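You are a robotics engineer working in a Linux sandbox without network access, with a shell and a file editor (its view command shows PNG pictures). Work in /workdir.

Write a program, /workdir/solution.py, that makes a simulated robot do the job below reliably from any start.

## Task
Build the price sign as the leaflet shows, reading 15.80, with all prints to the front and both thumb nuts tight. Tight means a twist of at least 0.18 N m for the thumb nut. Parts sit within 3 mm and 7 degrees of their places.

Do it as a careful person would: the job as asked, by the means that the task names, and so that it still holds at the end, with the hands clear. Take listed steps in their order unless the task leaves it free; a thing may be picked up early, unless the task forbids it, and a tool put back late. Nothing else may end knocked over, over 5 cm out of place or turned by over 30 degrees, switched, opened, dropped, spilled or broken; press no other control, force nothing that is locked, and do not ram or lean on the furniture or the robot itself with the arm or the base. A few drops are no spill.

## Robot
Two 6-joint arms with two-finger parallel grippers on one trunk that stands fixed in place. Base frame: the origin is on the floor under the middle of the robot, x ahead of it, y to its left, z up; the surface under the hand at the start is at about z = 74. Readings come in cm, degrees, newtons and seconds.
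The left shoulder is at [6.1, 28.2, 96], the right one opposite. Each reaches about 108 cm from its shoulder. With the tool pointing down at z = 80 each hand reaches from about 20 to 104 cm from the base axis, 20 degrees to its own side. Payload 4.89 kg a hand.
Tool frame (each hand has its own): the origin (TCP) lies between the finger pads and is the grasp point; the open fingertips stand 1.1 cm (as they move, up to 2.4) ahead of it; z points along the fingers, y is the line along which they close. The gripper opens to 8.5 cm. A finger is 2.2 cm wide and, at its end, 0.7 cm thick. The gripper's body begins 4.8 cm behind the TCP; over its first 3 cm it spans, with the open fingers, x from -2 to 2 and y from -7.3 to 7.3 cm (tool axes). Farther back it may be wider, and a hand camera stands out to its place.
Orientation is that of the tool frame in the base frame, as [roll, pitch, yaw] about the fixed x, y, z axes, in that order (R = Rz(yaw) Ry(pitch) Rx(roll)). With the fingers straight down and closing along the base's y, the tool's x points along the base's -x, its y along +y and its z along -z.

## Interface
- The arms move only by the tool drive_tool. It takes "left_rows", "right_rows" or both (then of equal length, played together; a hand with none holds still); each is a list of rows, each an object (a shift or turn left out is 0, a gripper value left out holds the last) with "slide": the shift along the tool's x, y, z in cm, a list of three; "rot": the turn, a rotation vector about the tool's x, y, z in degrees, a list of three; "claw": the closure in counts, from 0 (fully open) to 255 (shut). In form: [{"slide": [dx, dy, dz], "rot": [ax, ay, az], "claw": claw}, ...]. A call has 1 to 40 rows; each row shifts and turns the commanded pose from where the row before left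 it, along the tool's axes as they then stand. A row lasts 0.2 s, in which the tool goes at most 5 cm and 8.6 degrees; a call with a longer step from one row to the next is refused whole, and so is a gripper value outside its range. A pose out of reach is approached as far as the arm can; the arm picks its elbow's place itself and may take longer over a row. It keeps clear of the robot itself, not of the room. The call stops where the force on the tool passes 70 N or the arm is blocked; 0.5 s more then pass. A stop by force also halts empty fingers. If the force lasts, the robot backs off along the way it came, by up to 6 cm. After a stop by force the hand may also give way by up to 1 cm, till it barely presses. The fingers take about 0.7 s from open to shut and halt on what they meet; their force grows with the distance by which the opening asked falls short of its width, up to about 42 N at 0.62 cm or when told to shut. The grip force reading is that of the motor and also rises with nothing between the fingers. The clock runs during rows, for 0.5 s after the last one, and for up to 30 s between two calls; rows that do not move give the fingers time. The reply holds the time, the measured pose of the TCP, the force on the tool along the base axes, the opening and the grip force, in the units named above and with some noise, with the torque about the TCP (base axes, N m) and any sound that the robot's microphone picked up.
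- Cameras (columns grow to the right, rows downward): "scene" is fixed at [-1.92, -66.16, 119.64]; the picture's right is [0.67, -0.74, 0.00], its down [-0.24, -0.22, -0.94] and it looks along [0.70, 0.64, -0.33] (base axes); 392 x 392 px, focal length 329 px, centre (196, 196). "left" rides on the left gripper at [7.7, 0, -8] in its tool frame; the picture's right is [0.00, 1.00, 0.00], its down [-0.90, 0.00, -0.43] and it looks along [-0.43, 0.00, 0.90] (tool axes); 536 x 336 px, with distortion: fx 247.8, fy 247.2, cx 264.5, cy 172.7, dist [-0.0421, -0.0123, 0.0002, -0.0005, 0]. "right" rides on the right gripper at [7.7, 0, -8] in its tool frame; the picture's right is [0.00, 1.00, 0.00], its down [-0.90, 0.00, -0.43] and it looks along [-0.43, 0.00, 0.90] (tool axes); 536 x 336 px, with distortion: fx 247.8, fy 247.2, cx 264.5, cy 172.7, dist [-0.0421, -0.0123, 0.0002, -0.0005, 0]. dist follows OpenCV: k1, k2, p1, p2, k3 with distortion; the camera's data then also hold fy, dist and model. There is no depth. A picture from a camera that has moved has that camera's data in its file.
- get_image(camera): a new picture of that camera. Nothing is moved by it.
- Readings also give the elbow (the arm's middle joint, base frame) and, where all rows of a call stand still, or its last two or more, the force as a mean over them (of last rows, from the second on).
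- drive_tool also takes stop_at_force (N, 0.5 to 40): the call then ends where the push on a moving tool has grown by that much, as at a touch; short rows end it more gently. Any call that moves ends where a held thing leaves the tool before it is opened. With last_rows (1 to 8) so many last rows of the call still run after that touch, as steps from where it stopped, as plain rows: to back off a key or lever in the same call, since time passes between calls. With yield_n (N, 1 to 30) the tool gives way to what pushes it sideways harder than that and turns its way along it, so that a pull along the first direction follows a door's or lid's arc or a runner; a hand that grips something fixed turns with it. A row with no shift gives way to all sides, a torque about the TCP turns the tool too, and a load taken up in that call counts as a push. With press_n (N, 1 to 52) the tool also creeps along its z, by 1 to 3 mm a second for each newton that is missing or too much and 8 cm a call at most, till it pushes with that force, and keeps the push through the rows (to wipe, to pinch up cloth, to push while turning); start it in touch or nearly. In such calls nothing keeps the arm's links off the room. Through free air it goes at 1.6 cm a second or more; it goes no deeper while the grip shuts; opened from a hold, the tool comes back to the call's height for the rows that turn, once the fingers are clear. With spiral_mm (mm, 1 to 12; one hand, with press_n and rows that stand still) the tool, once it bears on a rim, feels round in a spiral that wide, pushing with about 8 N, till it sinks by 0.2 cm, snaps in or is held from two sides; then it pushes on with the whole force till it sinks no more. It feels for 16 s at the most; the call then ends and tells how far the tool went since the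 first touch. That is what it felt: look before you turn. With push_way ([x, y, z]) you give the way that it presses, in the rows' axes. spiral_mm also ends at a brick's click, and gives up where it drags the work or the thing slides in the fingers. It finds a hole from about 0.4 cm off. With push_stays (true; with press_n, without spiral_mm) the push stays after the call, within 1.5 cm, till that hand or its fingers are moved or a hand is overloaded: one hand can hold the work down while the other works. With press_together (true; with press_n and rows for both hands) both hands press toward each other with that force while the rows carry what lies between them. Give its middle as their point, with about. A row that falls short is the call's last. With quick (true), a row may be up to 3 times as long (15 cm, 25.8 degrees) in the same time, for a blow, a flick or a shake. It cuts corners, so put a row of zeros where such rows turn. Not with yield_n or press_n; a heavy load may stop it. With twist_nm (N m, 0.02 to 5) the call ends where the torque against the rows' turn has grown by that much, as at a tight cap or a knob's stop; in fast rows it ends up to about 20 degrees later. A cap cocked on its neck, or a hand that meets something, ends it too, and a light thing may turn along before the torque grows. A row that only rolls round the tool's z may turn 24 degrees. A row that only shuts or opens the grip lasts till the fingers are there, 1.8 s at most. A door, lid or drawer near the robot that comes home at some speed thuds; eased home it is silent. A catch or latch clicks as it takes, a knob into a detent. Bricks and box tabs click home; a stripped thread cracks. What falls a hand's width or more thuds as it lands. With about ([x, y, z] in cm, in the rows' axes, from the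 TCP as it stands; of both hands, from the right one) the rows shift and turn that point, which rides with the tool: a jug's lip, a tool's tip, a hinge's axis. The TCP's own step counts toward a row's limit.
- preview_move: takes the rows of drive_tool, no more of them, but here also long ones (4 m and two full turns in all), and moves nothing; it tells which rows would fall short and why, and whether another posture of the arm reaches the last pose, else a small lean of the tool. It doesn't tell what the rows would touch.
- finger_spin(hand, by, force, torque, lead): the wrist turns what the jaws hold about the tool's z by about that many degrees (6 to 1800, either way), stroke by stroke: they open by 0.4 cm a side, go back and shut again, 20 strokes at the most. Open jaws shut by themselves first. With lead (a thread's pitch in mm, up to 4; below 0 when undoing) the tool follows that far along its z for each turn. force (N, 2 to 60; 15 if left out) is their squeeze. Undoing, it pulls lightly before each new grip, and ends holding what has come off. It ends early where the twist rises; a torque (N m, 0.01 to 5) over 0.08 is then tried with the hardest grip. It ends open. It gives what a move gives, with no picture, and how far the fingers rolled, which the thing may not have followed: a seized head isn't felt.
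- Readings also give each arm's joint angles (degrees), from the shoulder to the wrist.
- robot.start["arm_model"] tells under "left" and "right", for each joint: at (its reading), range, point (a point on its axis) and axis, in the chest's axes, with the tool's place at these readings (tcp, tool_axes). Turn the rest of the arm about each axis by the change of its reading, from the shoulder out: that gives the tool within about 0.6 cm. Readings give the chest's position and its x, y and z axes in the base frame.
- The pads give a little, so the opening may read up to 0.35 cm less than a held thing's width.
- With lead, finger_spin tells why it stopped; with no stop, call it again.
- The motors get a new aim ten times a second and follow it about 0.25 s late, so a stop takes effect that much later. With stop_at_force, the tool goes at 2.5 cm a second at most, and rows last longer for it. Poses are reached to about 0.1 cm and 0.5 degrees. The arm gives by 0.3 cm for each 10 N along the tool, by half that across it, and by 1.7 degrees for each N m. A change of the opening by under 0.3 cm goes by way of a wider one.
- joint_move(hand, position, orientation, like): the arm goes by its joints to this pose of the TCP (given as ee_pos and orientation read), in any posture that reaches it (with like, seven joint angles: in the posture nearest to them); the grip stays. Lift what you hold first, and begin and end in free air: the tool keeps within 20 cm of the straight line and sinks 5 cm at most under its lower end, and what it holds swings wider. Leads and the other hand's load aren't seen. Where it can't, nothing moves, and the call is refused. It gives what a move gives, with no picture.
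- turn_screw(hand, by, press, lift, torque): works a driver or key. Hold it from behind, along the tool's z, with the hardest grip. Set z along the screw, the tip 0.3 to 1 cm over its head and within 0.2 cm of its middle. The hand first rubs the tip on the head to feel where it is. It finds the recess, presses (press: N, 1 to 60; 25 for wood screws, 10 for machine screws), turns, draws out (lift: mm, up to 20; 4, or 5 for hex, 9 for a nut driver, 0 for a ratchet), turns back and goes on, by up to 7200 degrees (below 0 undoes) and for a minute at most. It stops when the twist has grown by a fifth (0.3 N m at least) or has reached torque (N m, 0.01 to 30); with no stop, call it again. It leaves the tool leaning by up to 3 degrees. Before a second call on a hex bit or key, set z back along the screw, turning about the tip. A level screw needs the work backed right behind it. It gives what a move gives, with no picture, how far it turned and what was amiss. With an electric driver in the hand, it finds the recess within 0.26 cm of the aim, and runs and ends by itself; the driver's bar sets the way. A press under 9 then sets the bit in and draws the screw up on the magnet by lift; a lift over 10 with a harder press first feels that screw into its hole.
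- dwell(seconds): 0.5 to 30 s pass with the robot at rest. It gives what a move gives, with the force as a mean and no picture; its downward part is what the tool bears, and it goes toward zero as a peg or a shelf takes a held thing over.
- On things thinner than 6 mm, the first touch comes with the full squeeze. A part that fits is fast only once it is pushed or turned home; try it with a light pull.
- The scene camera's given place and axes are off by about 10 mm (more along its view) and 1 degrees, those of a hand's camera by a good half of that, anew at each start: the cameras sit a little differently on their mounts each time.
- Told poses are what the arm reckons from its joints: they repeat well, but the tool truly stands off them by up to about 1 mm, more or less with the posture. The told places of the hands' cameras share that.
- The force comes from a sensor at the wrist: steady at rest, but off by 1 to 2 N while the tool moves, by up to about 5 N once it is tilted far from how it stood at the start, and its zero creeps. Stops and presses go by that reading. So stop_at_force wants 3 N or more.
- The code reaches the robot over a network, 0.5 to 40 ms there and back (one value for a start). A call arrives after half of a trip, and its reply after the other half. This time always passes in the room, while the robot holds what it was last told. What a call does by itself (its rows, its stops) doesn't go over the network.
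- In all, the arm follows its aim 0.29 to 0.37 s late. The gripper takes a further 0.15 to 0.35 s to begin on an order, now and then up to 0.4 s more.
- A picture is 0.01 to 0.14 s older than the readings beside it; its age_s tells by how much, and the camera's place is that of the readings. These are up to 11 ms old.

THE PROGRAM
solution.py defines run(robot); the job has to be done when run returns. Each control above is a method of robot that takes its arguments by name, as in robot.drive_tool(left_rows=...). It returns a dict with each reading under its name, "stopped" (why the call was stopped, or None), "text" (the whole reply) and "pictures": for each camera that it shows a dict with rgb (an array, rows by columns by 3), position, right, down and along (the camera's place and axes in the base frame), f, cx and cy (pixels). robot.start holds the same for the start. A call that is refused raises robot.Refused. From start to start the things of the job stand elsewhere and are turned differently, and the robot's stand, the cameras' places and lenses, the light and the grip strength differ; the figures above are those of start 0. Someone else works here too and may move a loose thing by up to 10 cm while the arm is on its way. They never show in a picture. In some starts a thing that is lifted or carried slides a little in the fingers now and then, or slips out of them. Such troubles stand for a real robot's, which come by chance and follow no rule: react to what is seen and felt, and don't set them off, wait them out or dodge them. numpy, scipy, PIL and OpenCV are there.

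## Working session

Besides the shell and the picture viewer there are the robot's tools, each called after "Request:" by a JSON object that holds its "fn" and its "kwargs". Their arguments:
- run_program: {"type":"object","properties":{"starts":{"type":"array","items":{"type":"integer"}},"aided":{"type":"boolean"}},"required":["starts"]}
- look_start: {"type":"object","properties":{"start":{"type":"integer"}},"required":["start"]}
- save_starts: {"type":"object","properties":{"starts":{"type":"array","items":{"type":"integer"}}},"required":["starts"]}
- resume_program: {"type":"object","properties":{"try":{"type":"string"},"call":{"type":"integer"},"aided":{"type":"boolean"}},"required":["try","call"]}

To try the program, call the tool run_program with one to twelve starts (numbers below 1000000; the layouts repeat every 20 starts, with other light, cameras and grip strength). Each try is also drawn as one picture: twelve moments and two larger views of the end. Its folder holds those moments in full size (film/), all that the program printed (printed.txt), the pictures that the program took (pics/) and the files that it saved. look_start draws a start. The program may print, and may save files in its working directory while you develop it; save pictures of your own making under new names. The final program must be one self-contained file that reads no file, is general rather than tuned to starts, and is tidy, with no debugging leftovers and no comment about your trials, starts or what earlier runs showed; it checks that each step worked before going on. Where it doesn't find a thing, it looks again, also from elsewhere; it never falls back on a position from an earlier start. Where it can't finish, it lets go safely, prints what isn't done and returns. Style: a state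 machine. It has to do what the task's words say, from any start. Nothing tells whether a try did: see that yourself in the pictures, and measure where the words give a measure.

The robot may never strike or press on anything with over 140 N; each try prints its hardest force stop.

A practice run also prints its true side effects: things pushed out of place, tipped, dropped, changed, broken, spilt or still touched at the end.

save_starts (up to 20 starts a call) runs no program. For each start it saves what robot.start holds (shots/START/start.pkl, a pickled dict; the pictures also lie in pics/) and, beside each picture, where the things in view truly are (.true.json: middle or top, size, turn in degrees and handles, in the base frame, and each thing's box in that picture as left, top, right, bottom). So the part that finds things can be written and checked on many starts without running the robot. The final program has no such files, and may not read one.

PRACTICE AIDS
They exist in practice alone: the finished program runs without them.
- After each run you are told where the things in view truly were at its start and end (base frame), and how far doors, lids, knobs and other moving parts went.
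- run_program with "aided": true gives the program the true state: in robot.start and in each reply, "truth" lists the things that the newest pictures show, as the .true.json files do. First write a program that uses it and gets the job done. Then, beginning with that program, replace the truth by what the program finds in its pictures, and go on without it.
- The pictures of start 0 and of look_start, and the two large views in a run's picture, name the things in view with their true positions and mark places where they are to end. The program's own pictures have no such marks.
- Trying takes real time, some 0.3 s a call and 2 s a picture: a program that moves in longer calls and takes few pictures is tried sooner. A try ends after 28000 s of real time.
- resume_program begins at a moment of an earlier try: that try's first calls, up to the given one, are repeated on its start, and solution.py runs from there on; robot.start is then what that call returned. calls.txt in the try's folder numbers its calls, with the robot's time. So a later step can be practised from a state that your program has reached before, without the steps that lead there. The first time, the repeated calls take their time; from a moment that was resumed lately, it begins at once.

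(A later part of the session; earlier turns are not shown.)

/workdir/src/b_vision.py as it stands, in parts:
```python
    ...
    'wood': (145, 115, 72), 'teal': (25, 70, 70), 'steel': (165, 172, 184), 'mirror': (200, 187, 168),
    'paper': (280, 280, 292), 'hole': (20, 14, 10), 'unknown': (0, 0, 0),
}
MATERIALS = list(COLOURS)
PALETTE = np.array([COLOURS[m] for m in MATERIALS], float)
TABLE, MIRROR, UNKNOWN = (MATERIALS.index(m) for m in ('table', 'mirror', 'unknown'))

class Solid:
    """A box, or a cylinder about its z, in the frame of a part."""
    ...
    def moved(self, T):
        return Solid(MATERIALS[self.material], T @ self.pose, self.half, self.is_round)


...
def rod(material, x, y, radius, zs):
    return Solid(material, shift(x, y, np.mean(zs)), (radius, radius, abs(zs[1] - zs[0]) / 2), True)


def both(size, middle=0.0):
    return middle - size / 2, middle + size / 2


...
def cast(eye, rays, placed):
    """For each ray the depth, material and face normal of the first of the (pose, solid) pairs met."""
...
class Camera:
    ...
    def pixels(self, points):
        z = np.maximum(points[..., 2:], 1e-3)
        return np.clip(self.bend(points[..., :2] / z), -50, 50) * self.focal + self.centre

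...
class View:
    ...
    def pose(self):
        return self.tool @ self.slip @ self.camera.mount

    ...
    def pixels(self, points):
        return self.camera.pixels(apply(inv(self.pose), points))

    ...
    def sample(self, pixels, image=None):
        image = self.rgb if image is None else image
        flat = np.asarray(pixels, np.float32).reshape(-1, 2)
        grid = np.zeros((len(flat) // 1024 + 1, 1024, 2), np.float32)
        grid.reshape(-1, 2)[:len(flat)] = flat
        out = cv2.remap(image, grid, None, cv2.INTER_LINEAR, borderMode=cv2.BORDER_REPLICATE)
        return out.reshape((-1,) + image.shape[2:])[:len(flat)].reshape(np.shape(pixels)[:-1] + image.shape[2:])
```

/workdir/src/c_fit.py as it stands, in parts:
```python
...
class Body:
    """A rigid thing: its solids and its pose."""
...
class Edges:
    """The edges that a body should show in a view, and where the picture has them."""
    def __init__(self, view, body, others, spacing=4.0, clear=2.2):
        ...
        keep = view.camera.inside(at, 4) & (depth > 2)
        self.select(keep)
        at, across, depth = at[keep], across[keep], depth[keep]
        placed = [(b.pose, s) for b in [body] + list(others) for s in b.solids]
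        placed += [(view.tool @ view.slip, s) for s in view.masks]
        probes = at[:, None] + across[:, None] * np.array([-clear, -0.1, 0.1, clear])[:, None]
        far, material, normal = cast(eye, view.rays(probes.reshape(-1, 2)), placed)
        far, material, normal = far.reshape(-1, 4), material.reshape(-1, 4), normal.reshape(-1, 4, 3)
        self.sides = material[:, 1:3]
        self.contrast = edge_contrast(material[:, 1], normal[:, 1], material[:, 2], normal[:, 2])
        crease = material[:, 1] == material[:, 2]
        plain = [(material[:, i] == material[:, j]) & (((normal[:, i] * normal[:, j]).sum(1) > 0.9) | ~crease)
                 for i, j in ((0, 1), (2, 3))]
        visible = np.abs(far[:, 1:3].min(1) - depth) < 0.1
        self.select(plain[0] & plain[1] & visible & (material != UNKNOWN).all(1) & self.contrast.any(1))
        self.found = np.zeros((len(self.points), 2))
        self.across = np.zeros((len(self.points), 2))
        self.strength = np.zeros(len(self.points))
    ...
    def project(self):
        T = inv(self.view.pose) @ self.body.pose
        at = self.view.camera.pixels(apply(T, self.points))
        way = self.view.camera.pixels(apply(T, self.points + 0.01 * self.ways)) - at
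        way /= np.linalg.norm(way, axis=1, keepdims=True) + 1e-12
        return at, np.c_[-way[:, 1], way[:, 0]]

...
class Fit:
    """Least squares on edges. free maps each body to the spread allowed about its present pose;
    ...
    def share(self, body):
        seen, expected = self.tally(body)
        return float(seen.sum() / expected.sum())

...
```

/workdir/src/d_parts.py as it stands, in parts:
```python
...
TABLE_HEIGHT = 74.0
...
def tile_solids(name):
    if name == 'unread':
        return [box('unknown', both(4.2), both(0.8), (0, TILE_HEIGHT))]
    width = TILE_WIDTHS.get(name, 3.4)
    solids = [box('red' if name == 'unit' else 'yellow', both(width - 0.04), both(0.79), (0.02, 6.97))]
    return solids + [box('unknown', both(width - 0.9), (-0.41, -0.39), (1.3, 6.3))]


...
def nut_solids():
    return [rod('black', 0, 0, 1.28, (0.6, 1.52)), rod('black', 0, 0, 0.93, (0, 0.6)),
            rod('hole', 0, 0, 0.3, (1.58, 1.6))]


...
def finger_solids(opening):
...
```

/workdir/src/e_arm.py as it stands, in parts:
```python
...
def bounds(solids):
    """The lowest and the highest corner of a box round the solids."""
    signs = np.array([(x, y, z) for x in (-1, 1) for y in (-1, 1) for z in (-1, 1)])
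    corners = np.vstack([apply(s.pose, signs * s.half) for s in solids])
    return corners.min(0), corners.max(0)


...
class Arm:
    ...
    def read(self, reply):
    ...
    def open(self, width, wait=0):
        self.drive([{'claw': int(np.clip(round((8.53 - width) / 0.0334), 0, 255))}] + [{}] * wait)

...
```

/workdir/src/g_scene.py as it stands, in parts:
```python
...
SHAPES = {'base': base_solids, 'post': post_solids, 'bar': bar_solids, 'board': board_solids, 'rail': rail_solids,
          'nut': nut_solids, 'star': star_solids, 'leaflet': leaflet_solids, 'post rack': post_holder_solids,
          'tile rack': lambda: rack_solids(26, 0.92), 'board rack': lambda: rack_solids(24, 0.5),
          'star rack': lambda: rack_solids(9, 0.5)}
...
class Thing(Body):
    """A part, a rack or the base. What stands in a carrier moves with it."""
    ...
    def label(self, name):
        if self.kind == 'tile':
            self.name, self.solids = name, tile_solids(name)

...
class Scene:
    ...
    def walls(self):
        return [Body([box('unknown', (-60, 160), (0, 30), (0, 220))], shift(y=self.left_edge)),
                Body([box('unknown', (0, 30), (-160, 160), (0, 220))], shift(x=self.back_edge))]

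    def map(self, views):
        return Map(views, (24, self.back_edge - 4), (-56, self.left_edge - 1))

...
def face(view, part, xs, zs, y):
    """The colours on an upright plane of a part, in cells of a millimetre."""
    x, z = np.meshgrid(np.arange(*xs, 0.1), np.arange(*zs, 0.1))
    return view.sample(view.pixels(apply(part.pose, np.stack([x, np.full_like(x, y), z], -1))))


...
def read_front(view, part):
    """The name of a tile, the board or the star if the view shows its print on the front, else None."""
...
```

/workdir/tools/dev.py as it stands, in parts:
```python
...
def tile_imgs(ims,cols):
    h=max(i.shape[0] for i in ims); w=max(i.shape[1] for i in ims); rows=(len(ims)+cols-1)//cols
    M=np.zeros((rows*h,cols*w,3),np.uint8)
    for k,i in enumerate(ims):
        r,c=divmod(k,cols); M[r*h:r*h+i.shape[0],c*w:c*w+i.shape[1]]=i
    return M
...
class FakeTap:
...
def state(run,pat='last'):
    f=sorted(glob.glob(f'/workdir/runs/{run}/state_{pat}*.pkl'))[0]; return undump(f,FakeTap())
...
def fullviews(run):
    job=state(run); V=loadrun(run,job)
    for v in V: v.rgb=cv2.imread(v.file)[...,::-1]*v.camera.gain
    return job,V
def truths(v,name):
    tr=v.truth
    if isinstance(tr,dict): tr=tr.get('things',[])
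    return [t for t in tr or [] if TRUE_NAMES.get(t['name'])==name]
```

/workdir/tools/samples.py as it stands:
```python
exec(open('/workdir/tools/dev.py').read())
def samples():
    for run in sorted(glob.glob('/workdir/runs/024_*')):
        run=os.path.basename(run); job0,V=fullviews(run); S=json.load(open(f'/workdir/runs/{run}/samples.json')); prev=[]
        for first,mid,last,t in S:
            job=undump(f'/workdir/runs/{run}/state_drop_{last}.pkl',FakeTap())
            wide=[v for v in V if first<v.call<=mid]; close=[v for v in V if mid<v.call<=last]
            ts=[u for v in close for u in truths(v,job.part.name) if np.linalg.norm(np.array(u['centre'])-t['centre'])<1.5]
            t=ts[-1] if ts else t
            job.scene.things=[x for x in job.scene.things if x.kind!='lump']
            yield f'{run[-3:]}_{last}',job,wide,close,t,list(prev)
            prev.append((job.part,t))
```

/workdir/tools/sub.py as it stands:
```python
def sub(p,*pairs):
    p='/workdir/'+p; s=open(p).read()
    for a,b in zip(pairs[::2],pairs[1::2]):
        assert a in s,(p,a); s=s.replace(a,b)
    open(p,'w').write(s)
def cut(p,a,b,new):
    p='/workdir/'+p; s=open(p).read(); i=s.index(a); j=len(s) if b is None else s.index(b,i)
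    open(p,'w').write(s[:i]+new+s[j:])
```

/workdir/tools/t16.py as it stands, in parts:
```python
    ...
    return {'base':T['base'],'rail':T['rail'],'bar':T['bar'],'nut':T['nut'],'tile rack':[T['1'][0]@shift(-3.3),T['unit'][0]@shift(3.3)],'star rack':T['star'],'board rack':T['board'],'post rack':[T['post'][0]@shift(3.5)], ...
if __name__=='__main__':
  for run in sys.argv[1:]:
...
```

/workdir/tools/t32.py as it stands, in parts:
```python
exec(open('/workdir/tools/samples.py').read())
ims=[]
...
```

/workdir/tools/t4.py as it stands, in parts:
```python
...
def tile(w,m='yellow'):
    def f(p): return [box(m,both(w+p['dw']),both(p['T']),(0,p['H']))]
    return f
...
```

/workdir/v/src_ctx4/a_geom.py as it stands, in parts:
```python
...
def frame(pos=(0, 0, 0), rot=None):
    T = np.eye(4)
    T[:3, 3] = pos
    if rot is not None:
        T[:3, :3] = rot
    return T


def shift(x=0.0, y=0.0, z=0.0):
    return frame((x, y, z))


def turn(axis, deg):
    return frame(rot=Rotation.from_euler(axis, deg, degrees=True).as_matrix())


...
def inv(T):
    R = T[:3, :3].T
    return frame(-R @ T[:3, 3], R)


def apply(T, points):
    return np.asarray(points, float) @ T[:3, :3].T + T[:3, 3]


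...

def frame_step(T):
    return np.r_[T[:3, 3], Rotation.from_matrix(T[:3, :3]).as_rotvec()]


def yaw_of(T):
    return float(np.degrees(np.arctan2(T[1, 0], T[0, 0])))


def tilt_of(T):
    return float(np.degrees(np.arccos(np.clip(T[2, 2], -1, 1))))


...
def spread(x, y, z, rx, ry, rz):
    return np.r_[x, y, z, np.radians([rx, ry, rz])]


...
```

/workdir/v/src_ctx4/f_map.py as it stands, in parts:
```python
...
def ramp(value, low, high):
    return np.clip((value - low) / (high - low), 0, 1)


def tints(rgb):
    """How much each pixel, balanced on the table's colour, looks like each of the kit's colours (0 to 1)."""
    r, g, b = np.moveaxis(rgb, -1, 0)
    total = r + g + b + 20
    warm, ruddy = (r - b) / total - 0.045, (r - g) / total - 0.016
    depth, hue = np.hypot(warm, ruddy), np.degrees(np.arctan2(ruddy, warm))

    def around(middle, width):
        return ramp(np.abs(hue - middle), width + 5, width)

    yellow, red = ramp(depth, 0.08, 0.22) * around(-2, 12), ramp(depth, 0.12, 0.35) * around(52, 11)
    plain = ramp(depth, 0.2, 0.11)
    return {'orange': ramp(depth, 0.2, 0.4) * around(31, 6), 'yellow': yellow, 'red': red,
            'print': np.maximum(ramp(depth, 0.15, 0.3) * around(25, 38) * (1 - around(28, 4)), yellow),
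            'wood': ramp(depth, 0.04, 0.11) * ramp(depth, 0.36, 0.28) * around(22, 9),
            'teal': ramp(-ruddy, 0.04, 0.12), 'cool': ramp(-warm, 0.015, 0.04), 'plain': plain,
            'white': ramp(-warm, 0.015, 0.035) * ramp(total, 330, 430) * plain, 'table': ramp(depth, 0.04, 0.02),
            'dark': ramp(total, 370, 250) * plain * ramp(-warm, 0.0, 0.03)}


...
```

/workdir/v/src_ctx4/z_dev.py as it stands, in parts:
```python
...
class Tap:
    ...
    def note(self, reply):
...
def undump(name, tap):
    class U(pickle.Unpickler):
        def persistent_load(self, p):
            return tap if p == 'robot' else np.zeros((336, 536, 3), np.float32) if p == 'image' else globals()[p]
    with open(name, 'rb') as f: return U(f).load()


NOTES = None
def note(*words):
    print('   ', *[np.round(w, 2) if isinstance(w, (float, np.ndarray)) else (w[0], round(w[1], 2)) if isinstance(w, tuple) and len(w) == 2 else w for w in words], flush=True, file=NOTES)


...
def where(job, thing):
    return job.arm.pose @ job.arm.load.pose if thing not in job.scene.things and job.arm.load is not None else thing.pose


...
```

View /workdir/pics/a.png

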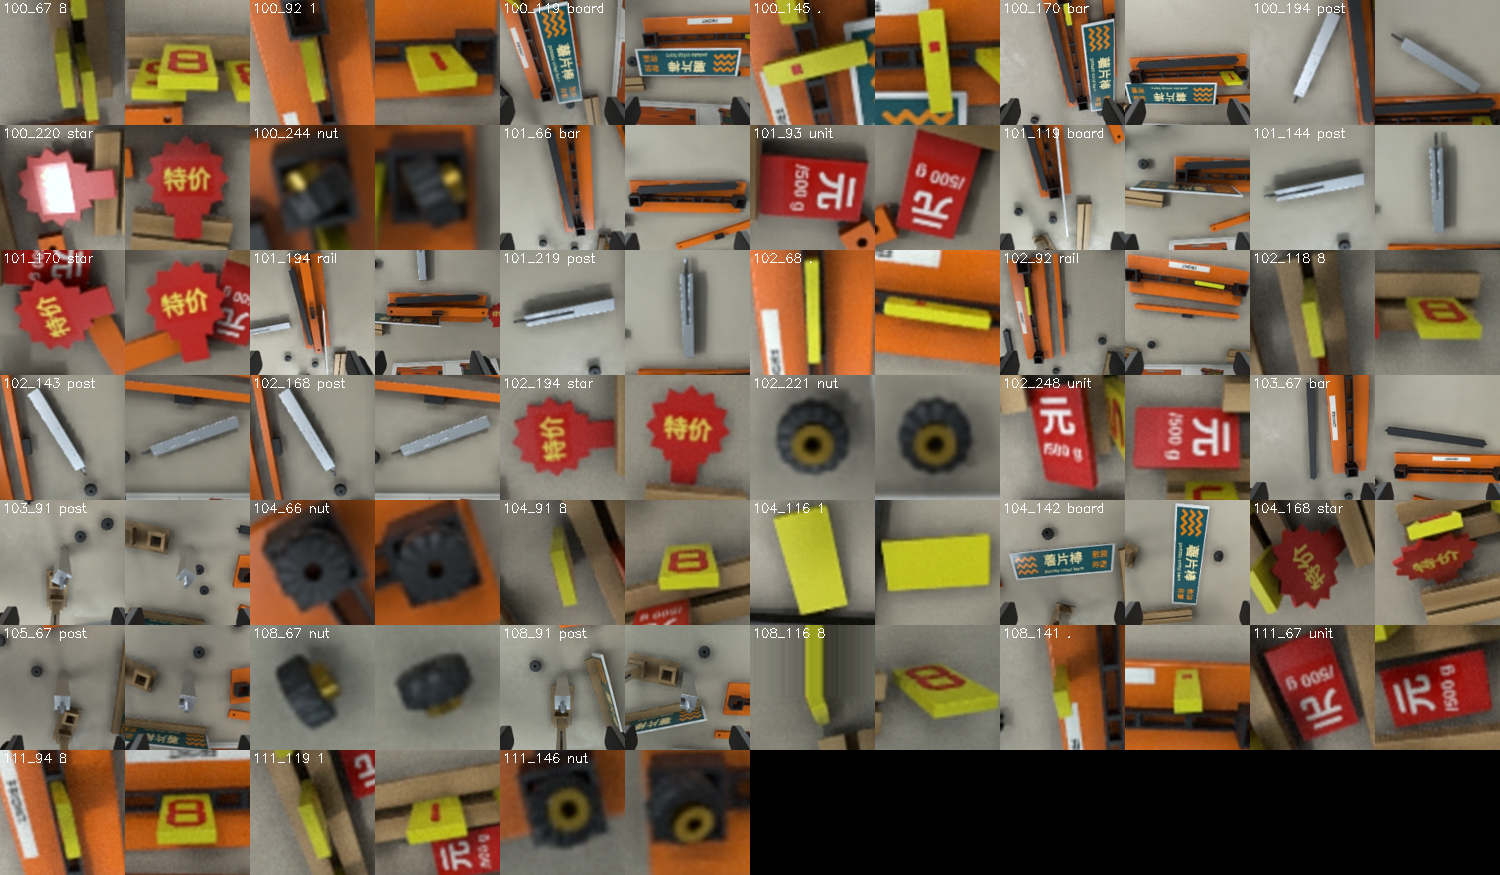

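```bash
cd /workdir
cat > src/h_stray.py <<'EOF'


# ---------------------------------------------------------------- a part that has fallen

TINT_OF = {'yellow': 'print', 'red': 'print', 'orange': 'orange', 'black': 'dark', 'hole': 'dark', 'brass': 'brass',
           'white': 'cool', 'steel': 'cool', 'mirror': 'cool', 'teal': 'teal'}


def skin(solids, count):
    """About count spots on the surface of a part: their places, their areas as vectors along the normals,
    and their materials. A print counts as what it is printed on."""
    low, high = bounds(solids)
    size, plain, spots = high - low, [], []
    for s in solids:
        plain.append((np.eye(4), Solid(MATERIALS[plain[-1][1].material], s.pose, s.half, s.is_round)
                      if s.material == UNKNOWN else s))
    cell = np.sqrt(2 * (size @ np.roll(size, 1)) / count)
    for k, side in product(range(3), (-1, 1)):
        counts = np.where(np.arange(3) == k, 1, np.maximum(2, np.round(size / cell))).astype(int)
        grid = np.meshgrid(*(a + (np.arange(n) + 0.5) / n * d for a, d, n in zip(low, size, counts)))
        eye = (low + high) / 2 + 500 * side * np.eye(3)[k]
        rays = np.stack(grid, -1).reshape(-1, 3) - eye
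        depth, material, normal = cast(eye, rays, plain)
        hit = np.isfinite(depth)
        area = np.prod(size / counts) / size[k] / np.abs(normal[hit]).sum(1, keepdims=True)
        spots.append((eye + rays[hit] * depth[hit, None], normal[hit] * area, material[hit]))
    return (np.concatenate(column) for column in zip(*spots))


class Silhouette:
    """Where several views show a part's colours that no known thing accounts for, and the poses that explain it."""

    def __init__(self, part, views, known):
        self.part, self.views = part, views
        self.points, self.areas, self.materials = skin(part.solids, 260)
        self.low, self.high = bounds(part.solids)
        names, self.layer = np.unique([TINT_OF[MATERIALS[m]] for m in self.materials], return_inverse=True)
        self.pictures = [self.picture(view, names, known) for view in views]
        self.dice = np.random.default_rng(0)

    @staticmethod
    def picture(view, names, known):
        """The view without distortion: for each tint, 1 where it is unexplained and -1 where it is lacking;
        and the depth of the known things."""
        camera = view.camera
        grid = np.stack(np.meshgrid(*map(np.arange, camera.size)), -1)
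        rays = np.dstack([(grid - camera.centre) / camera.focal, np.ones(grid.shape[:2])])
        placed = [(b.pose, s) for b in known for s in b.solids] + [(view.tool, s) for s in view.masks]
        depth, material, _ = cast(view.pose[:3, 3], rays[::2, ::2].reshape(-1, 3) @ view.pose[:3, :3].T, placed)
        depth, material = (a.reshape(rays[::2, ::2].shape[:2]).repeat(2, 0).repeat(2, 1) for a in (depth, material))
        shown, layers = tints(view.sample(camera.pixels(rays), cv2.GaussianBlur(view.rgb, (0, 0), 0.7))), []
        for name in names:
            tint = cv2.morphologyEx(shown[name], cv2.MORPH_CLOSE, np.ones((9, 9) if name == 'teal' else (3, 3)))
            explained = (tints(PALETTE)[name] > 0.3)[material] | (material == UNKNOWN)
            explained = cv2.dilate(explained.astype(np.uint8), np.ones((7, 7)))
            layers.append(cv2.GaussianBlur(tint * (2 - explained) - 1, (0, 0), 1.0))
        return np.pad(layers, ((0, 0), (1, 1), (1, 1))), np.pad(depth, 1, constant_values=np.inf)

    def weigh(self, poses):
        """For each pose, the picture area that agrees with it less that which doesn't, and the area in all."""
        poses = poses.astype(np.float32)
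        points = poses[:, :3, :3] @ self.points.T.astype(np.float32) + poses[:, :3, 3:]
        areas = poses[:, :3, :3] @ self.areas.T.astype(np.float32)
        sizes = np.linalg.norm(self.areas, axis=1).astype(np.float32)
        telling = (self.materials != MIRROR) | (areas[:, 2] > 0.5 * sizes)
        sunk = np.clip(TABLE_HEIGHT - 0.1 - points[:, 2].min(1), 0, 2)
        score, total = np.zeros(len(poses)), np.full(len(poses), 1e-6)
        for view, (layers, depth) in zip(self.views, self.pictures):
            T, camera = view.pose.astype(np.float32), view.camera
            rays = points - T[:3, 3:]
            x, y, z = np.moveaxis(T[:3, :3].T @ rays, 1, 0)
            z = np.maximum(z, 5)
            area = np.maximum(-(areas * rays).sum(1), 0) / z ** 3 * float(camera.focal.prod())
            u, v = (np.clip(w / z * float(f) + float(c + 1.5), 0, n + 1).astype(int)
                    for w, f, c, n in zip((x, y), camera.focal, camera.centre, camera.size))
            agreement = np.where(depth[v, u] < z - 0.3, -0.1, layers[self.layer, v, u] * telling)
            score += (area * agreement).sum(1)
            total += (area * telling).sum(1)
        return score - 0.3 * sunk * total, total

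    def climb(self, poses, stages):
        """Improve the poses by random steps; each stage gives how many to keep and the size (cm) of the steps."""
        middle, half = frame((self.low + self.high) / 2), (self.high - self.low) / 2
        levers = np.r_[1, 1, 1, np.hypot(np.roll(half, 1), np.roll(half, 2)) / 1.5]
        for keep, size in stages:
            poses = poses[np.argsort(-self.weigh(poses)[0])[:keep]]
            for _ in range(8):
                steps = self.dice.normal(size=(keep * 16, 6)) * self.dice.random((keep * 16, 6)) * size / levers
                steps[::16] = 0
                tries = poses.repeat(16, 0) @ middle @ step_frames(steps) @ inv(middle)
                poses = tries[self.weigh(tries)[0].reshape(keep, 16).argmax(1) + 16 * np.arange(keep)]
        return poses[np.argsort(-self.weigh(poses)[0])]

    def guesses(self, spots):
        """Poses with the part's middle about the given spots, turned every way, half of them square to the table."""
        count = len(spots)
        turns = Rotation.from_euler('z', self.dice.uniform(0, 7, (count, 1))) * \
            Rotation.create_group('O')[self.dice.integers(0, 24, count)]
        steps = np.c_[spots, turns.as_rotvec()]
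        steps[::2, 3:] = Rotation.from_quat(self.dice.normal(size=(count, 4))).as_rotvec()[::2]
        return step_frames(steps) @ frame(-(self.low + self.high) / 2)

    def sightings(self, count):
        """Spots that may hold the part: on the rays to unexplained pixels, a little above the table."""
        spots = []
        for view, (layers, _) in zip(self.views, self.pictures):
            v, u = np.nonzero(layers.max(0) > 0.5)
            if len(u):
                k = self.dice.integers(0, len(u), count // len(self.views))
                rays = np.c_[(np.c_[u[k], v[k]] - 1 - view.camera.centre) / view.camera.focal, np.ones(len(k))]
                rays, eye = rays @ view.pose[:3, :3].T, view.pose[:3, 3]
                heights = TABLE_HEIGHT + self.dice.exponential(4, (len(k), 1))
                spots.append(eye + rays * (heights - eye[2]) / np.minimum(rays[:, 2:], -0.1))
        return np.vstack(spots + [np.empty((0, 3))])
EOF
python - <<'EOF'
exec(open('/workdir/tools/sub.py').read())
sub('src/a_geom.py','''def frame_step(T):''','''def step_frames(steps):
    frames = np.tile(np.eye(4), (len(steps), 1, 1))
    frames[:, :3, 3], frames[:, :3, :3] = steps[:, :3], Rotation.from_rotvec(steps[:, 3:]).as_matrix()
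    return frames


def frame_step(T):''')
sub('src/b_vision.py',"""    'paper': (280, 280, 292), 'hole'""","""    'brass': (125, 100, 35), 'paper': (280, 280, 292), 'hole'""")
sub('src/f_map.py',"""            'wood': ramp""","""            'brass': ramp(depth, 0.1, 0.2) * around(8, 9),
            'wood': ramp""")
sub('src/d_parts.py',"""rod('black', 0, 0, 0.93, (0, 0.6)),
            rod('hole', 0, 0, 0.3, (1.58, 1.6))]""","""rod('brass', 0, 0, 0.62, (0.01, 0.6)),
            rod('hole', 0, 0, 0.3, (0, 1.6))]""")
EOF
cat > tools/t33.py <<'EOF'
exec(open('/workdir/tools/samples.py').read())
OLD=['table','orange','black','yellow','red','white','wood','teal','steel','mirror','paper','hole','unknown']
def renew(t):
    t.solids=tile_solids(t.name) if t.kind=='tile' else SHAPES[t.kind]()
def wire(v,part,im,col):
    e=Edges(v,part,[],2.0,0.5)
    if len(e.points):
        for p in e.project()[0]: cv2.circle(im,tuple(np.round(((p+.5)*4-.5)*8).astype(int)),8,col,-1,cv2.LINE_AA,3)
def crop(v,part,t,n=150):
    im=cv2.resize(np.clip(v.rgb,0,255).astype(np.uint8)[...,::-1],None,fx=4,fy=4); wire(v,part,im,(255,255,0))
    c=v.pixels(np.array(t['centre']))*4; d=np.linalg.norm(v.pose[:3,3]-t['centre']); r=4*max(28,int(248*max(t['size'])*0.62/d))
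    return cv2.resize(cv2.getRectSubPix(im,(2*r,2*r),tuple(map(float,c))),(n,n),interpolation=cv2.INTER_AREA)
def cen(part): lo,hi=bounds(part.solids); return apply(part.pose,(lo+hi)/2)
def each():
    fitted={}
    for name,job,wide,close,t,prev in samples():
        if name in('101_219','102_168'): continue
        for x in job.scene.things+[job.part]: renew(x)
        for v in wide+close: v.masks=finger_solids(v.opening)
        extra=fitted.setdefault(name[:3],[])
        job.scene.things+=extra
        yield name,job,wide,close,t
        extra.append(job.part)
if __name__=='__main__':
  ims=[]
  for name,job,wide,close,t in each():
    part=job.part; t0=time.time()
    S=Silhouette(part,close,job.scene.things+job.scene.walls()); t1=time.time()
    size=np.linalg.norm(S.high-S.low)
    spots=np.array(t['centre'])+S.dice.normal(size=(3000,3))*0.8+[.7,-.7,.5]
    P=S.climb(S.guesses(spots),((60,1.2),(30,0.6),(12,0.3),(8,0.15)))
    part.pose=P[0]; s,tot=S.weigh(P)
    print(name,part.name,'err',np.round(cen(part)-t['centre'],2),'tilt',round(tilt_of(part.pose)),t['tilt'],'yaw',round(yaw_of(part.pose)),t['yaw'],'q %.2f'%(s[0]/tot[0]),np.round(s[:5]),'t %.1f %.1f'%(t1-t0,time.time()-t1),flush=True)
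    im=np.hstack([crop(v,part,t,125) for v in close[:2]]); cv2.putText(im,name+' '+part.name,(2,12),0,.42,(255,255,255)); ims.append(im)
  cv2.imwrite('/workdir/pics/a.png',tile_imgs(ims,6))
EOF
python tools/t33.py
```

```text
100_67 8 err [ 0.15 -0.    0.16] tilt 178 0 yaw -93 -92.0 q 0.63 [2277. 2264. 2262. 2252. 2251.] t 0.3 0.5
100_92 1 err [-0.12 -0.1   0.33] tilt 10 11 yaw -88 -88.0 q 0.40 [1460. 1455. 1440. 1436. 1425.] t 0.2 0.4
100_119 board err [-0.28 -0.07  0.29] tilt 84 90 yaw 91 -89.0 q 0.48 [18308. 18242. 18215. 18202. 18185.] t 0.2 0.5
100_145 . err [ 0.19 -0.06  0.12] tilt 89 86 yaw -84 -84.0 q 0.75 [4260. 4259. 4224. 4222. 4221.] t 0.3 0.4
100_170 bar err [ 0.1  -0.42 -0.09] tilt 1 0 yaw -86 94.0 q 0.78 [7418. 7415. 7409. 7405. 7401.] t 0.2 0.4
100_194 post err [-0.1  -0.12  0.79] tilt 89 90 yaw 147 -32.0 q 0.84 [7768. 7748. 7738. 7725. 7702.] t 0.2 0.4
100_220 star err [ 0.14 -0.06  0.02] tilt 105 106 yaw 91 -89.0 q 0.35 [4456. 4428. 4410. 4404. 4401.] t 0.2 0.4
100_244 nut err [ 0.16 -0.32 -3.71] tilt 98 79 yaw -43 -156.0 q -0.10 [-54. -54. -54. -55. -55.] t 0.3 0.4
101_66 bar err [ 0.03 -0.02  0.05] tilt 1 0 yaw -87 92.0 q 0.78 [7436. 7410. 7398. 7393. 7388.] t 0.2 0.4
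101_93 unit err [ 0.15 -0.07  0.08] tilt 90 90 yaw -103 -105.0 q 0.60 [8437. 8434. 8432. 8397. 8384.] t 0.2 0.4
101_119 board err [-0.09 -0.25  0.45] tilt 177 0 yaw -95 -95.0 q 0.05 [376. 361. 313. 293. 291.] t 0.2 0.5
101_144 post err [0.04 0.02 0.7 ] tilt 90 90 yaw -90 -84.0 q 0.88 [8658. 8657. 8613. 8575. 8533.] t 0.2 0.4
101_170 star err [ 0.09 -0.07  0.1 ] tilt 101 104 yaw 102 -77.0 q 0.67 [8621. 8617. 8613. 8602. 8601.] t 0.2 0.3
101_194 rail err [ 2.25 -1.79 -0.78] tilt 88 0 yaw 92 88.0 q -0.01 [ -70. -230. -250. -257. -272.] t 0.2 0.2
102_68 . err [0.03 0.08 0.35] tilt 99 90 yaw -123 -8.0 q 0.08 [288. 279. 260. 251. 249.] t 0.2 0.3
102_92 rail err [0.01 0.01 0.98] tilt 87 90 yaw -95 -96.0 q 0.83 [7360. 7336. 7316. 7283. 7283.] t 0.2 0.2
102_118 8 err [-0.01 -0.03 -0.07] tilt 1 0 yaw -90 -90.0 q 0.23 [830. 801. 785. 784. 777.] t 0.2 0.4
102_143 post err [0.03 0.07 0.63] tilt 91 90 yaw 22 21.0 q 0.79 [7641. 7608. 7571. 7489. 7483.] t 0.2 0.4
102_194 star err [ 0.01 -0.    0.02] tilt 89 90 yaw -95 -95.0 q 0.73 [9433. 9424. 9420. 9419. 9361.] t 0.2 0.3
102_221 nut err [ 0.04 -0.03  0.02] tilt 178 180 yaw -95 -65.0 q 0.35 [1093. 1089. 1051. 1050. 1050.] t 0.2 0.3
102_248 unit err [ 0.08  0.14 -0.09] tilt 89 90 yaw 1 0.0 q 0.56 [7374. 7358. 7343. 7326. 7278.] t 0.2 0.4
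103_67 bar err [-0.04 -0.41  0.17] tilt 24 180 yaw -98 82.0 q 0.90 [9806. 9774. 9751. 9721. 9703.] t 0.2 0.4
103_91 post err [-0.91 -1.99 -0.19] tilt 16 0 yaw 47 -39.0 q 0.93 [3656. 3577. 3552. 3536. 3512.] t 0.2 0.5
104_66 nut err [ 0.27 -0.32 -3.4 ] tilt 99 5 yaw 44 88.0 q -0.10 [-54. -54. -55. -56. -56.] t 0.2 0.4
104_91 8 err [0.08 0.11 0.16] tilt 178 0 yaw -88 -86.0 q 0.54 [1900. 1889. 1889. 1882. 1861.] t 0.2 0.4
104_116 1 err [ 0.01 -0.04  0.37] tilt 89 90 yaw 4 4.0 q 0.97 [11392. 11377. 11374. 11366. 11365.] t 0.2 0.5
104_142 board err [-0.42  0.17  0.14] tilt 91 90 yaw -5 -5.0 q 0.55 [20667. 20567. 20560. 20468. 20370.] t 0.2 0.7
104_168 star err [ 0.04  0.13 -0.1 ] tilt 42 44 yaw 111 -69.0 q 0.62 [7939. 7927. 7909. 7872. 7865.] t 0.2 0.4
105_67 post err [-0.26  0.18 -0.07] tilt 1 0 yaw -100 -102.0 q 0.85 [3275. 3263. 3262. 3255. 3252.] t 0.2 0.5
108_67 nut err [-0.01 -0.02 -0.03] tilt 87 90 yaw -178 -68.0 q 0.46 [1547. 1543. 1542. 1538. 1533.] t 0.2 0.3
108_91 post err [-0.59 -1.8  -0.14] tilt 14 0 yaw 77 -100.0 q 0.77 [3085. 3073. 3058. 3042. 3003.] t 0.2 0.4
108_116 8 err [0.08 0.26 0.01] tilt 6 180 yaw -81 100.0 q -0.06 [-264. -274. -277. -286. -300.] t 0.2 0.3
108_141 . err [0.02 0.03 0.19] tilt 1 0 yaw 95 -86.0 q 0.91 [1768. 1765. 1762. 1738. 1738.] t 0.2 0.3
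111_67 unit err [0.05 0.15 0.43] tilt 96 90 yaw -169 -169.0 q 0.55 [7939. 7893. 7850. 7836. 7799.] t 0.2 0.4
111_94 8 err [ 0.21 -0.03  0.1 ] tilt 175 5 yaw 92 -88.0 q 0.40 [1483. 1475. 1474. 1442. 1439.] t 0.2 0.3
111_119 1 err [ 0.1  -0.13  0.39] tilt 1 0 yaw 99 -80.0 q 0.36 [1340. 1319. 1317. 1305. 1303.] t 0.2 0.3
111_146 nut err [ 0.35 -0.15 -3.81] tilt 99 152 yaw 40 19.0 q -0.10 [-54. -54. -54. -54. -54.] t 0.2 0.3
```

View /workdir/pics/a.png

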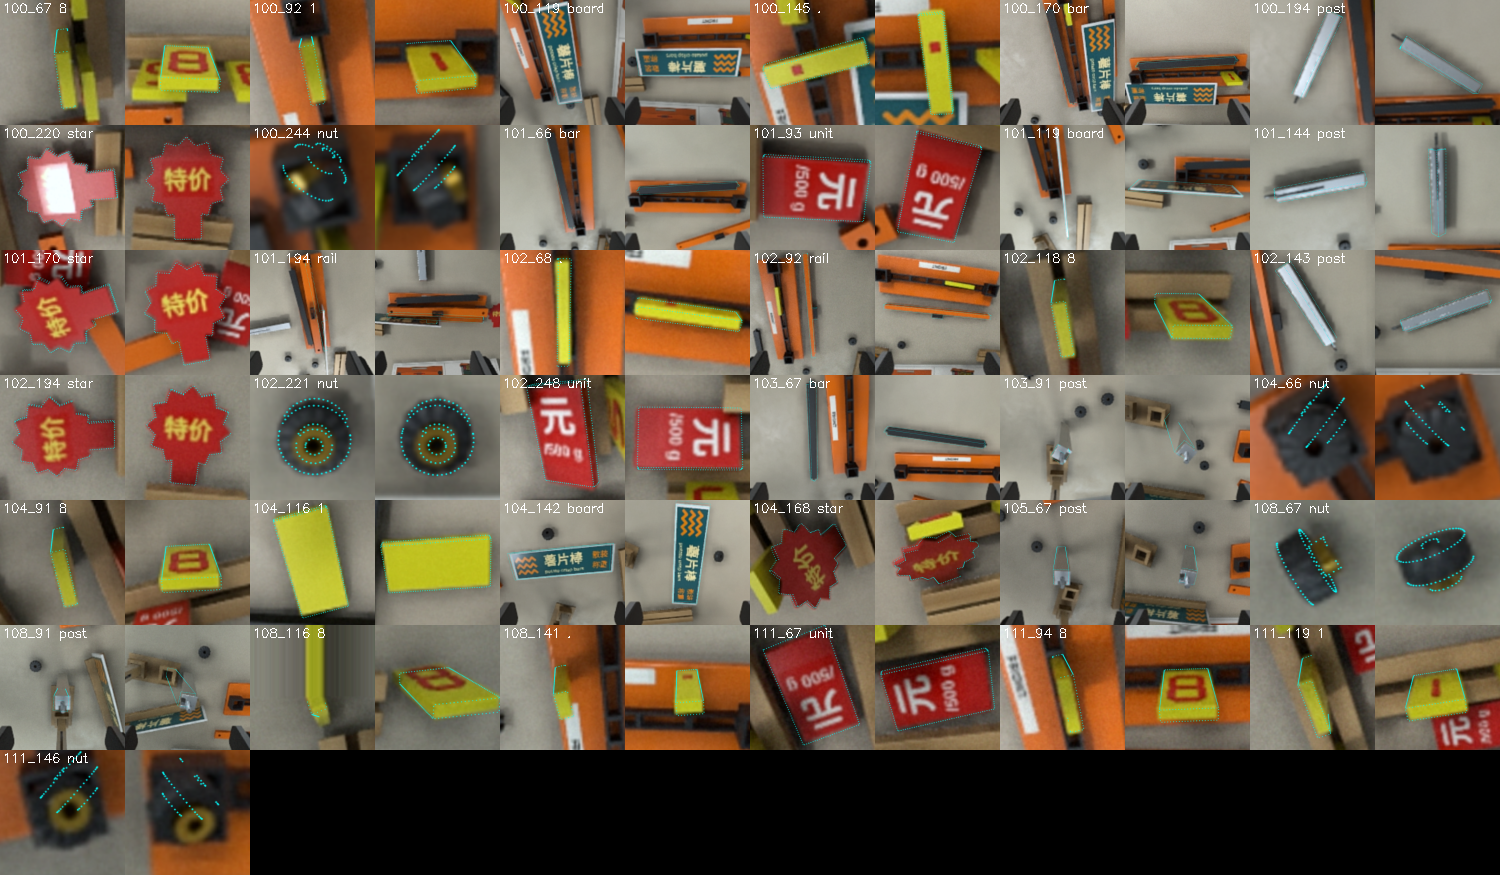

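```bash
cd /workdir; python - <<'EOF'
exec(open('/workdir/tools/sub.py').read())
sub('src/h_stray.py','''        placed = [(b.pose, s) for b in known for s in b.solids] + [(view.tool, s) for s in view.masks]
''','''        placed = [(t.pose, s) for t in scene.things for s in t.solids
                  if s.material != UNKNOWN or t.kind in ('board', 'leaflet')]
        placed += [(wall.pose, wall.solids[0]) for wall in scene.walls()] + [(view.tool, s) for s in view.masks]
''','def picture(view, names, known):','def picture(view, names, scene):','''    def __init__(self, part, views, known):
        self.part, self.views = part, views
''','''    def __init__(self, part, views, scene):
        self.part, self.views, self.scene = part, views, scene
''','self.picture(view, names, known)','self.picture(view, names, scene)')
sub('src/c_fit.py','''        self.sides = material[:, 1:3]
''','''        material[(material == MIRROR) & (normal[..., 2] > 0.7)] = STEEL
        self.sides = material[:, 1:3]
''')
sub('src/b_vision.py',"TABLE, MIRROR, UNKNOWN = (MATERIALS.index(m) for m in ('table', 'mirror', 'unknown'))","TABLE, STEEL, MIRROR, UNKNOWN = (MATERIALS.index(m) for m in ('table', 'steel', 'mirror', 'unknown'))")
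open('/workdir/src/h_stray.py','a').write('''
    def trace(self, poses):
        """The best of the poses after fitting each to the edges, as it is and squared to the table;
        and how well the pictures bear it out (0 to 1)."""
        middle, results = frame((self.low + self.high) / 2), []
        solids = [s.moved(inv(middle)) for s in self.part.solids]
        for start in [*poses, *(squared(pose, self.points) for pose in poses)]:
            body = Body(solids, start @ middle)
            fit = Fit(self.views, {body: spread(0.6, 0.6, 0.6, 8, 8, 8)}, self.scene.things, reaches=(5, 3, 2))
            results.append((body.pose @ inv(middle), fit.share(body)))
        poses, shares = map(np.array, zip(*results))
        scores, totals = self.weigh(poses)
        best = np.argmax(shares + scores / totals.max())
        note('trace', shares, scores / totals.max())
        return poses[best], shares[best], scores[best] / totals[best]


def squared(pose, points):
    """The pose turned about its top till the axis that is nearest to the vertical is vertical."""
    k = np.abs(pose[2, :3]).argmax()
    axis, world = pose[:3, k] * np.sign(pose[2, k]), apply(pose, points)
    top = frame(world[world @ axis > np.quantile(world @ axis, 0.8)].mean(0))
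    spin = Rotation.align_vectors([(0, 0, 1)], [axis])[0].as_matrix()
    return top @ frame(rot=spin) @ inv(top) @ pose


def print_on(view, part, margin=0.0):
    """The hues on the part's front."""
    width, y = (np.ptp(bounds(part.solids), axis=0)[:2] / 2).round(1)
    xs, zs = (both(3.6), (4.2, 6.4)) if part.kind == 'star' else (both(2 * width - 0.5), (1.8, 6.6))
    rgb = face(view, part, np.add(xs, (-margin, margin + 0.01)), np.add(zs, (-margin, margin + 0.01)), -y)
    return cv2.GaussianBlur(rgb / (rgb.sum(2, keepdims=True) + 20), (0, 0), 1.2)


def orient(part, views):
    """Of the poses in which a printed part looks the same but for its print, give it the one that shows the print
    as it was read. False if none does, as when it lies on its face."""
    pose, centre, matches = part.pose, shift(z=part.height / 2), []
    for spin, flip in product((0, 180), (0,) if part.kind == 'star' else (0, 180)):
        part.pose = pose @ centre @ turn('z', spin) @ turn('y', flip) @ inv(centre)
        eyes = [apply(inv(part.pose @ centre), view.pose[:3, 3]) for view in views]
        scores = [cv2.matchTemplate(print_on(view, part, 0.2), part.print, cv2.TM_CCOEFF_NORMED).max()
                  for view, eye in zip(views, eyes) if -eye[1] > 0.25 * np.linalg.norm(eye)]
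        matches.append((max(scores, default=0.0), part.pose))
    note('orient', np.array([m[0] for m in matches]))
    score, best = max(matches, key=lambda match: match[0])
    part.pose = best if score > 0.5 else pose
    return score > 0.5
''')
sub('tools/samples.py','''            job.scene.things=[x for''','''            for v in V:
                if v.label.startswith('read') and job.part.kind in('tile','star','board'):
                    j0=state(run,'choose'); o=[x for x in j0.scene.things if x.name==job.part.name][0]
                    j0s=sorted(glob.glob(f'/workdir/runs/{run}/state_choose*'),key=lambda f:int(f.split('_')[-1][:-4]))[0]; o=[x for x in undump(j0s,FakeTap()).scene.things if x.name==job.part.name][0]
                    if np.linalg.norm(v.pixels(apply(o.carrier.pose,(0,0,4)))-[268,138])<60 and read_front(v,o)==o.name: job.part.print=print_on(v,o)
            job.scene.things=[x for''',"exec(open('/workdir/tools/dev.py').read())","exec(open('/workdir/tools/dev.py').read())\nNOTES=open('/dev/null','w')")
sub('tools/t33.py','job.scene.things+job.scene.walls())','job.scene)','''    part.pose=P[0]; s,tot=S.weigh(P)
''','''    NOTES=None if len(sys.argv)>1 else NOTES
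    part.pose,share,q=S.trace(P[:3]); ok=orient(part,close) if part.kind in('tile','star','board') else ''
''',"""'q %.2f'%(s[0]/tot[0]),np.round(s[:5]),""","""'share %.2f q %.2f'%(share,q),ok,""")
sub('tools/samples.py',"j0=state(run,'choose'); o=[x for x in j0.scene.things if x.name==job.part.name][0]\n                    ","")
sub('tools/samples.py',"            for v in V:\n","            for x in [job.part]: x.solids=tile_solids(x.name) if x.kind=='tile' else SHAPES[x.kind]()\n            for v in V:\n")
sub('tools/samples.py',"                    if np.linalg","                    o.solids=job.part.solids\n                    if np.linalg")
EOF
python tools/t33.py
```

```text
Traceback (most recent call last):
  File "/workdir/tools/t33.py", line 26, in <module>
    for name,job,wide,close,t in each():
                                 ~~~~^^
  File "/workdir/tools/t33.py", line 16, in each
    for name,job,wide,close,t,prev in samples():
                                      ~~~~~~~^^
  File "<string>", line 14, in samples
IndexError: list index out of range
```

```bash
cd /workdir; ls runs/024_start100/ | tr '\n' ' '; sed -n 1,20p tools/samples.py
```

```text
calls.txt film film.png log.pkl notes.txt pics printed.txt samples.json solution.py state_drop_119.pkl state_drop_145.pkl state_drop_170.pkl state_drop_194.pkl state_drop_220.pkl state_drop_244.pkl state_drop_67.pkl state_drop_92.pkl state_last_245.pkl exec(open('/workdir/tools/dev.py').read())
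NOTES=open('/dev/null','w')
def samples():
    for run in sorted(glob.glob('/workdir/runs/024_*')):
        run=os.path.basename(run); job0,V=fullviews(run); S=json.load(open(f'/workdir/runs/{run}/samples.json')); prev=[]
        for first,mid,last,t in S:
            job=undump(f'/workdir/runs/{run}/state_drop_{last}.pkl',FakeTap())
            wide=[v for v in V if first<v.call<=mid]; close=[v for v in V if mid<v.call<=last]
            ts=[u for v in close for u in truths(v,job.part.name) if np.linalg.norm(np.array(u['centre'])-t['centre'])<1.5]
            t=ts[-1] if ts else t
            for x in [job.part]: x.solids=tile_solids(x.name) if x.kind=='tile' else SHAPES[x.kind]()
            for v in V:
                if v.label.startswith('read') and job.part.kind in('tile','star','board'):
                    j0s=sorted(glob.glob(f'/workdir/runs/{run}/state_choose*'),key=lambda f:int(f.split('_')[-1][:-4]))[0]; o=[x for x in undump(j0s,FakeTap()).scene.things if x.name==job.part.name][0]
                    o.solids=job.part.solids
                    if np.linalg.norm(v.pixels(apply(o.carrier.pose,(0,0,4)))-[268,138])<60 and read_front(v,o)==o.name: job.part.print=print_on(v,o)
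            job.scene.things=[x for x in job.scene.things if x.kind!='lump']
            yield f'{run[-3:]}_{last}',job,wide,close,t,list(prev)
            prev.append((job.part,t))
```

```bash
cd /workdir; python - <<'EOF'
exec(open('/workdir/tools/sub.py').read())
cut('tools/samples.py','                    j0s=','                    if np.linalg','''                    o=Thing(job.part.kind,job.part.home[0].pose@job.part.home[1],job.part.home[0]); o.label(job.part.name)
''')
EOF
python tools/t33.py
```

```text
100_67 8 err [ 0.17  0.08 -0.01] tilt 2 0 yaw -93 -92.0 share 0.63 q 0.66 True t 0.2 0.6
100_92 1 err [ 0.07 -0.05 -0.05] tilt 12 11 yaw -87 -88.0 share 0.72 q 0.96 True t 0.2 0.6
100_119 board err [-0.02  0.01  0.27] tilt 90 90 yaw -88 -89.0 share 0.95 q 0.42 True t 0.2 0.8
100_145 . err [ 0.11 -0.08 -0.04] tilt 86 86 yaw -84 -84.0 share 0.78 q 0.82 True t 0.2 0.5
100_170 bar err [ 0.01 -0.05  0.04] tilt 179 0 yaw 94 94.0 share 0.95 q 0.75  t 0.2 0.7
100_194 post err [-0.12 -0.12  0.1 ] tilt 90 90 yaw 148 -32.0 share 0.81 q 0.98  t 0.2 0.6
100_220 star err [ 0.07 -0.05  0.08] tilt 106 106 yaw 90 -89.0 share 0.94 q 0.35 True t 0.2 0.6
100_244 nut err [ 0.47 -0.57 -3.71] tilt 100 79 yaw 43 -156.0 share 0.00 q -0.10  t 0.2 0.5/workdir/src/h_stray.py:138: RuntimeWarning: Mean of empty slice.
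  top = frame(world[world @ axis > np.quantile(world @ axis, 0.8)].mean(0))
numpy/_core/_methods.py:136: RuntimeWarning: invalid value encountered in divide
  ret = um.true_divide(
Traceback (most recent call last):
  File "/workdir/tools/t33.py", line 33, in <module>
    part.pose,share,q=S.trace(P[:3]); ok=orient(part,close) if part.kind in('tile','star','board') else ''
                      ~~~~~~~^^^^^^^
  File "/workdir/src/h_stray.py", line 125, in trace
    fit = Fit(self.views, {body: spread(0.6, 0.6, 0.6, 8, 8, 8)}, self.scene.things, reaches=(5, 3, 2))
  File "/workdir/src/c_fit.py", line 124, in __init__
    self.edges = [Edges(v, b, [o for o in [*bodies, *others] if o is not b], spacing)
                  ~~~~~^^^^^^^^^^^^^^^^^^^^^^^^^^^^^^^^^^^^^^^^^^^^^^^^^^^^^^^^^^^^^^
  File "/workdir/src/c_fit.py", line 22, in __init__
    p, w = outline(solid, local, spacing * np.linalg.norm(local) / view.camera.focal[0])
           ~~~~~~~^^^^^^^^^^^^^^^^^^^^^^^^^^^^^^^^^^^^^^^^^^^^^^^^^^^^^^^^^^^^^^^^^^^^^^
  File "/workdir/src/b_vision.py", line 64, in outline
    t = along(h[k])
  File "/workdir/src/b_vision.py", line 45, in along
    n = max(1, int(2 * length / spacing))
               ~~~^^^^^^^^^^^^^^^^^^^^^^
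ValueError: cannot convert float NaN to integer
```

```bash
cd /workdir; python - <<'EOF'
exec(open('/workdir/tools/sub.py').read())
sub('src/h_stray.py',"world[world @ axis > np.quantile(world @ axis, 0.8)]","world[world @ axis > np.quantile(world @ axis, 0.8) - 0.01]")
EOF
python tools/t33.py | tail -30
```

```text
100_67 8 err [ 0.17  0.08 -0.01] tilt 2 0 yaw -93 -92.0 share 0.63 q 0.66 True t 0.2 0.6
100_92 1 err [ 0.07 -0.05 -0.05] tilt 12 11 yaw -87 -88.0 share 0.72 q 0.96 True t 0.2 0.6
100_119 board err [-0.02  0.01  0.27] tilt 90 90 yaw -88 -89.0 share 0.95 q 0.42 True t 0.2 0.8
100_145 . err [ 0.13 -0.08 -0.03] tilt 85 86 yaw -84 -84.0 share 0.78 q 0.82 True t 0.2 0.6
100_170 bar err [ 0.01 -0.04  0.02] tilt 179 0 yaw 94 94.0 share 0.95 q 0.76  t 0.2 0.6
100_194 post err [-0.12 -0.11  0.07] tilt 90 90 yaw -15 -32.0 share 0.78 q 0.90  t 0.2 0.6
100_220 star err [ 0.07 -0.05  0.08] tilt 106 106 yaw 90 -89.0 share 0.94 q 0.35 True t 0.2 0.6
100_244 nut err [ 0.47 -0.57 -3.71] tilt 100 79 yaw 43 -156.0 share 0.00 q -0.10  t 0.2 0.5
101_66 bar err [ 0.07 -0.   -0.09] tilt 1 0 yaw -88 92.0 share 0.92 q 0.76  t 0.2 0.6
101_93 unit err [-0.05 -0.06 -0.03] tilt 90 90 yaw -105 -105.0 share 0.86 q 0.59 True t 0.2 0.6
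101_119 board err [-0.    0.07 -0.09] tilt 0 0 yaw -94 -95.0 share 0.86 q -0.06 True t 0.2 0.8
101_144 post err [-0.2  -0.38  0.6 ] tilt 90 90 yaw -89 -84.0 share 0.57 q 0.74  t 0.2 0.6
101_170 star err [-0.06 -0.03  0.04] tilt 104 104 yaw 103 -77.0 share 0.93 q 0.66 True t 0.2 0.6
101_194 rail err [ 0.03 -0.02 -1.42] tilt 176 0 yaw -91 88.0 share 0.94 q 0.22  t 0.2 0.5
102_68 . err [0.04 0.01 0.01] tilt 90 90 yaw 159 -8.0 share 0.94 q 0.98 True t 0.2 0.5
102_92 rail err [0.09 0.03 0.17] tilt 88 90 yaw 85 -96.0 share 0.95 q 0.79  t 0.2 0.4
102_118 8 err [-0.01 -0.01  0.01] tilt 1 0 yaw -90 -90.0 share 0.81 q 0.39 True t 0.2 0.6
102_143 post err [ 0.04 -0.06 -0.05] tilt 90 90 yaw 28 21.0 share 0.82 q 0.89  t 0.2 0.6
102_194 star err [ 0.02 -0.03  0.05] tilt 90 90 yaw 86 -95.0 share 0.99 q 0.74 True t 0.2 0.5
102_221 nut err [ 0.02 -0.07  0.06] tilt 180 180 yaw -94 -65.0 share 0.95 q 0.33  t 0.2 0.5
102_248 unit err [ 0.08 -0.   -0.04] tilt 90 90 yaw 0 0.0 share 0.93 q 0.59 True t 0.2 0.6
103_67 bar err [-0.06 -0.07  0.03] tilt 0 180 yaw -98 82.0 share 0.99 q 0.95  t 0.2 0.6
103_91 post err [-0.07 -0.06 -0.05] tilt 0 0 yaw -38 -39.0 share 0.70 q 0.84  t 0.2 0.6
104_66 nut err [ 0.12 -0.46 -3.41] tilt 90 5 yaw -138 88.0 share 0.33 q -0.12  t 0.2 0.5
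104_91 8 err [ 0.09  0.08 -0.05] tilt 0 0 yaw -87 -86.0 share 0.97 q 0.62 True t 0.2 0.6Traceback (most recent call last):
  File "/workdir/tools/t33.py", line 33, in <module>
    part.pose,share,q=S.trace(P[:3]); ok=orient(part,close) if part.kind in('tile','star','board') else ''
                                         ~~~~~~^^^^^^^^^^^^
  File "/workdir/src/h_stray.py", line 158, in orient
    scores = [cv2.matchTemplate(print_on(view, part, 0.2), part.print, cv2.TM_CCOEFF_NORMED).max()
                                                           ^^^^^^^^^^
AttributeError: 'Thing' object has no attribute 'print'
```

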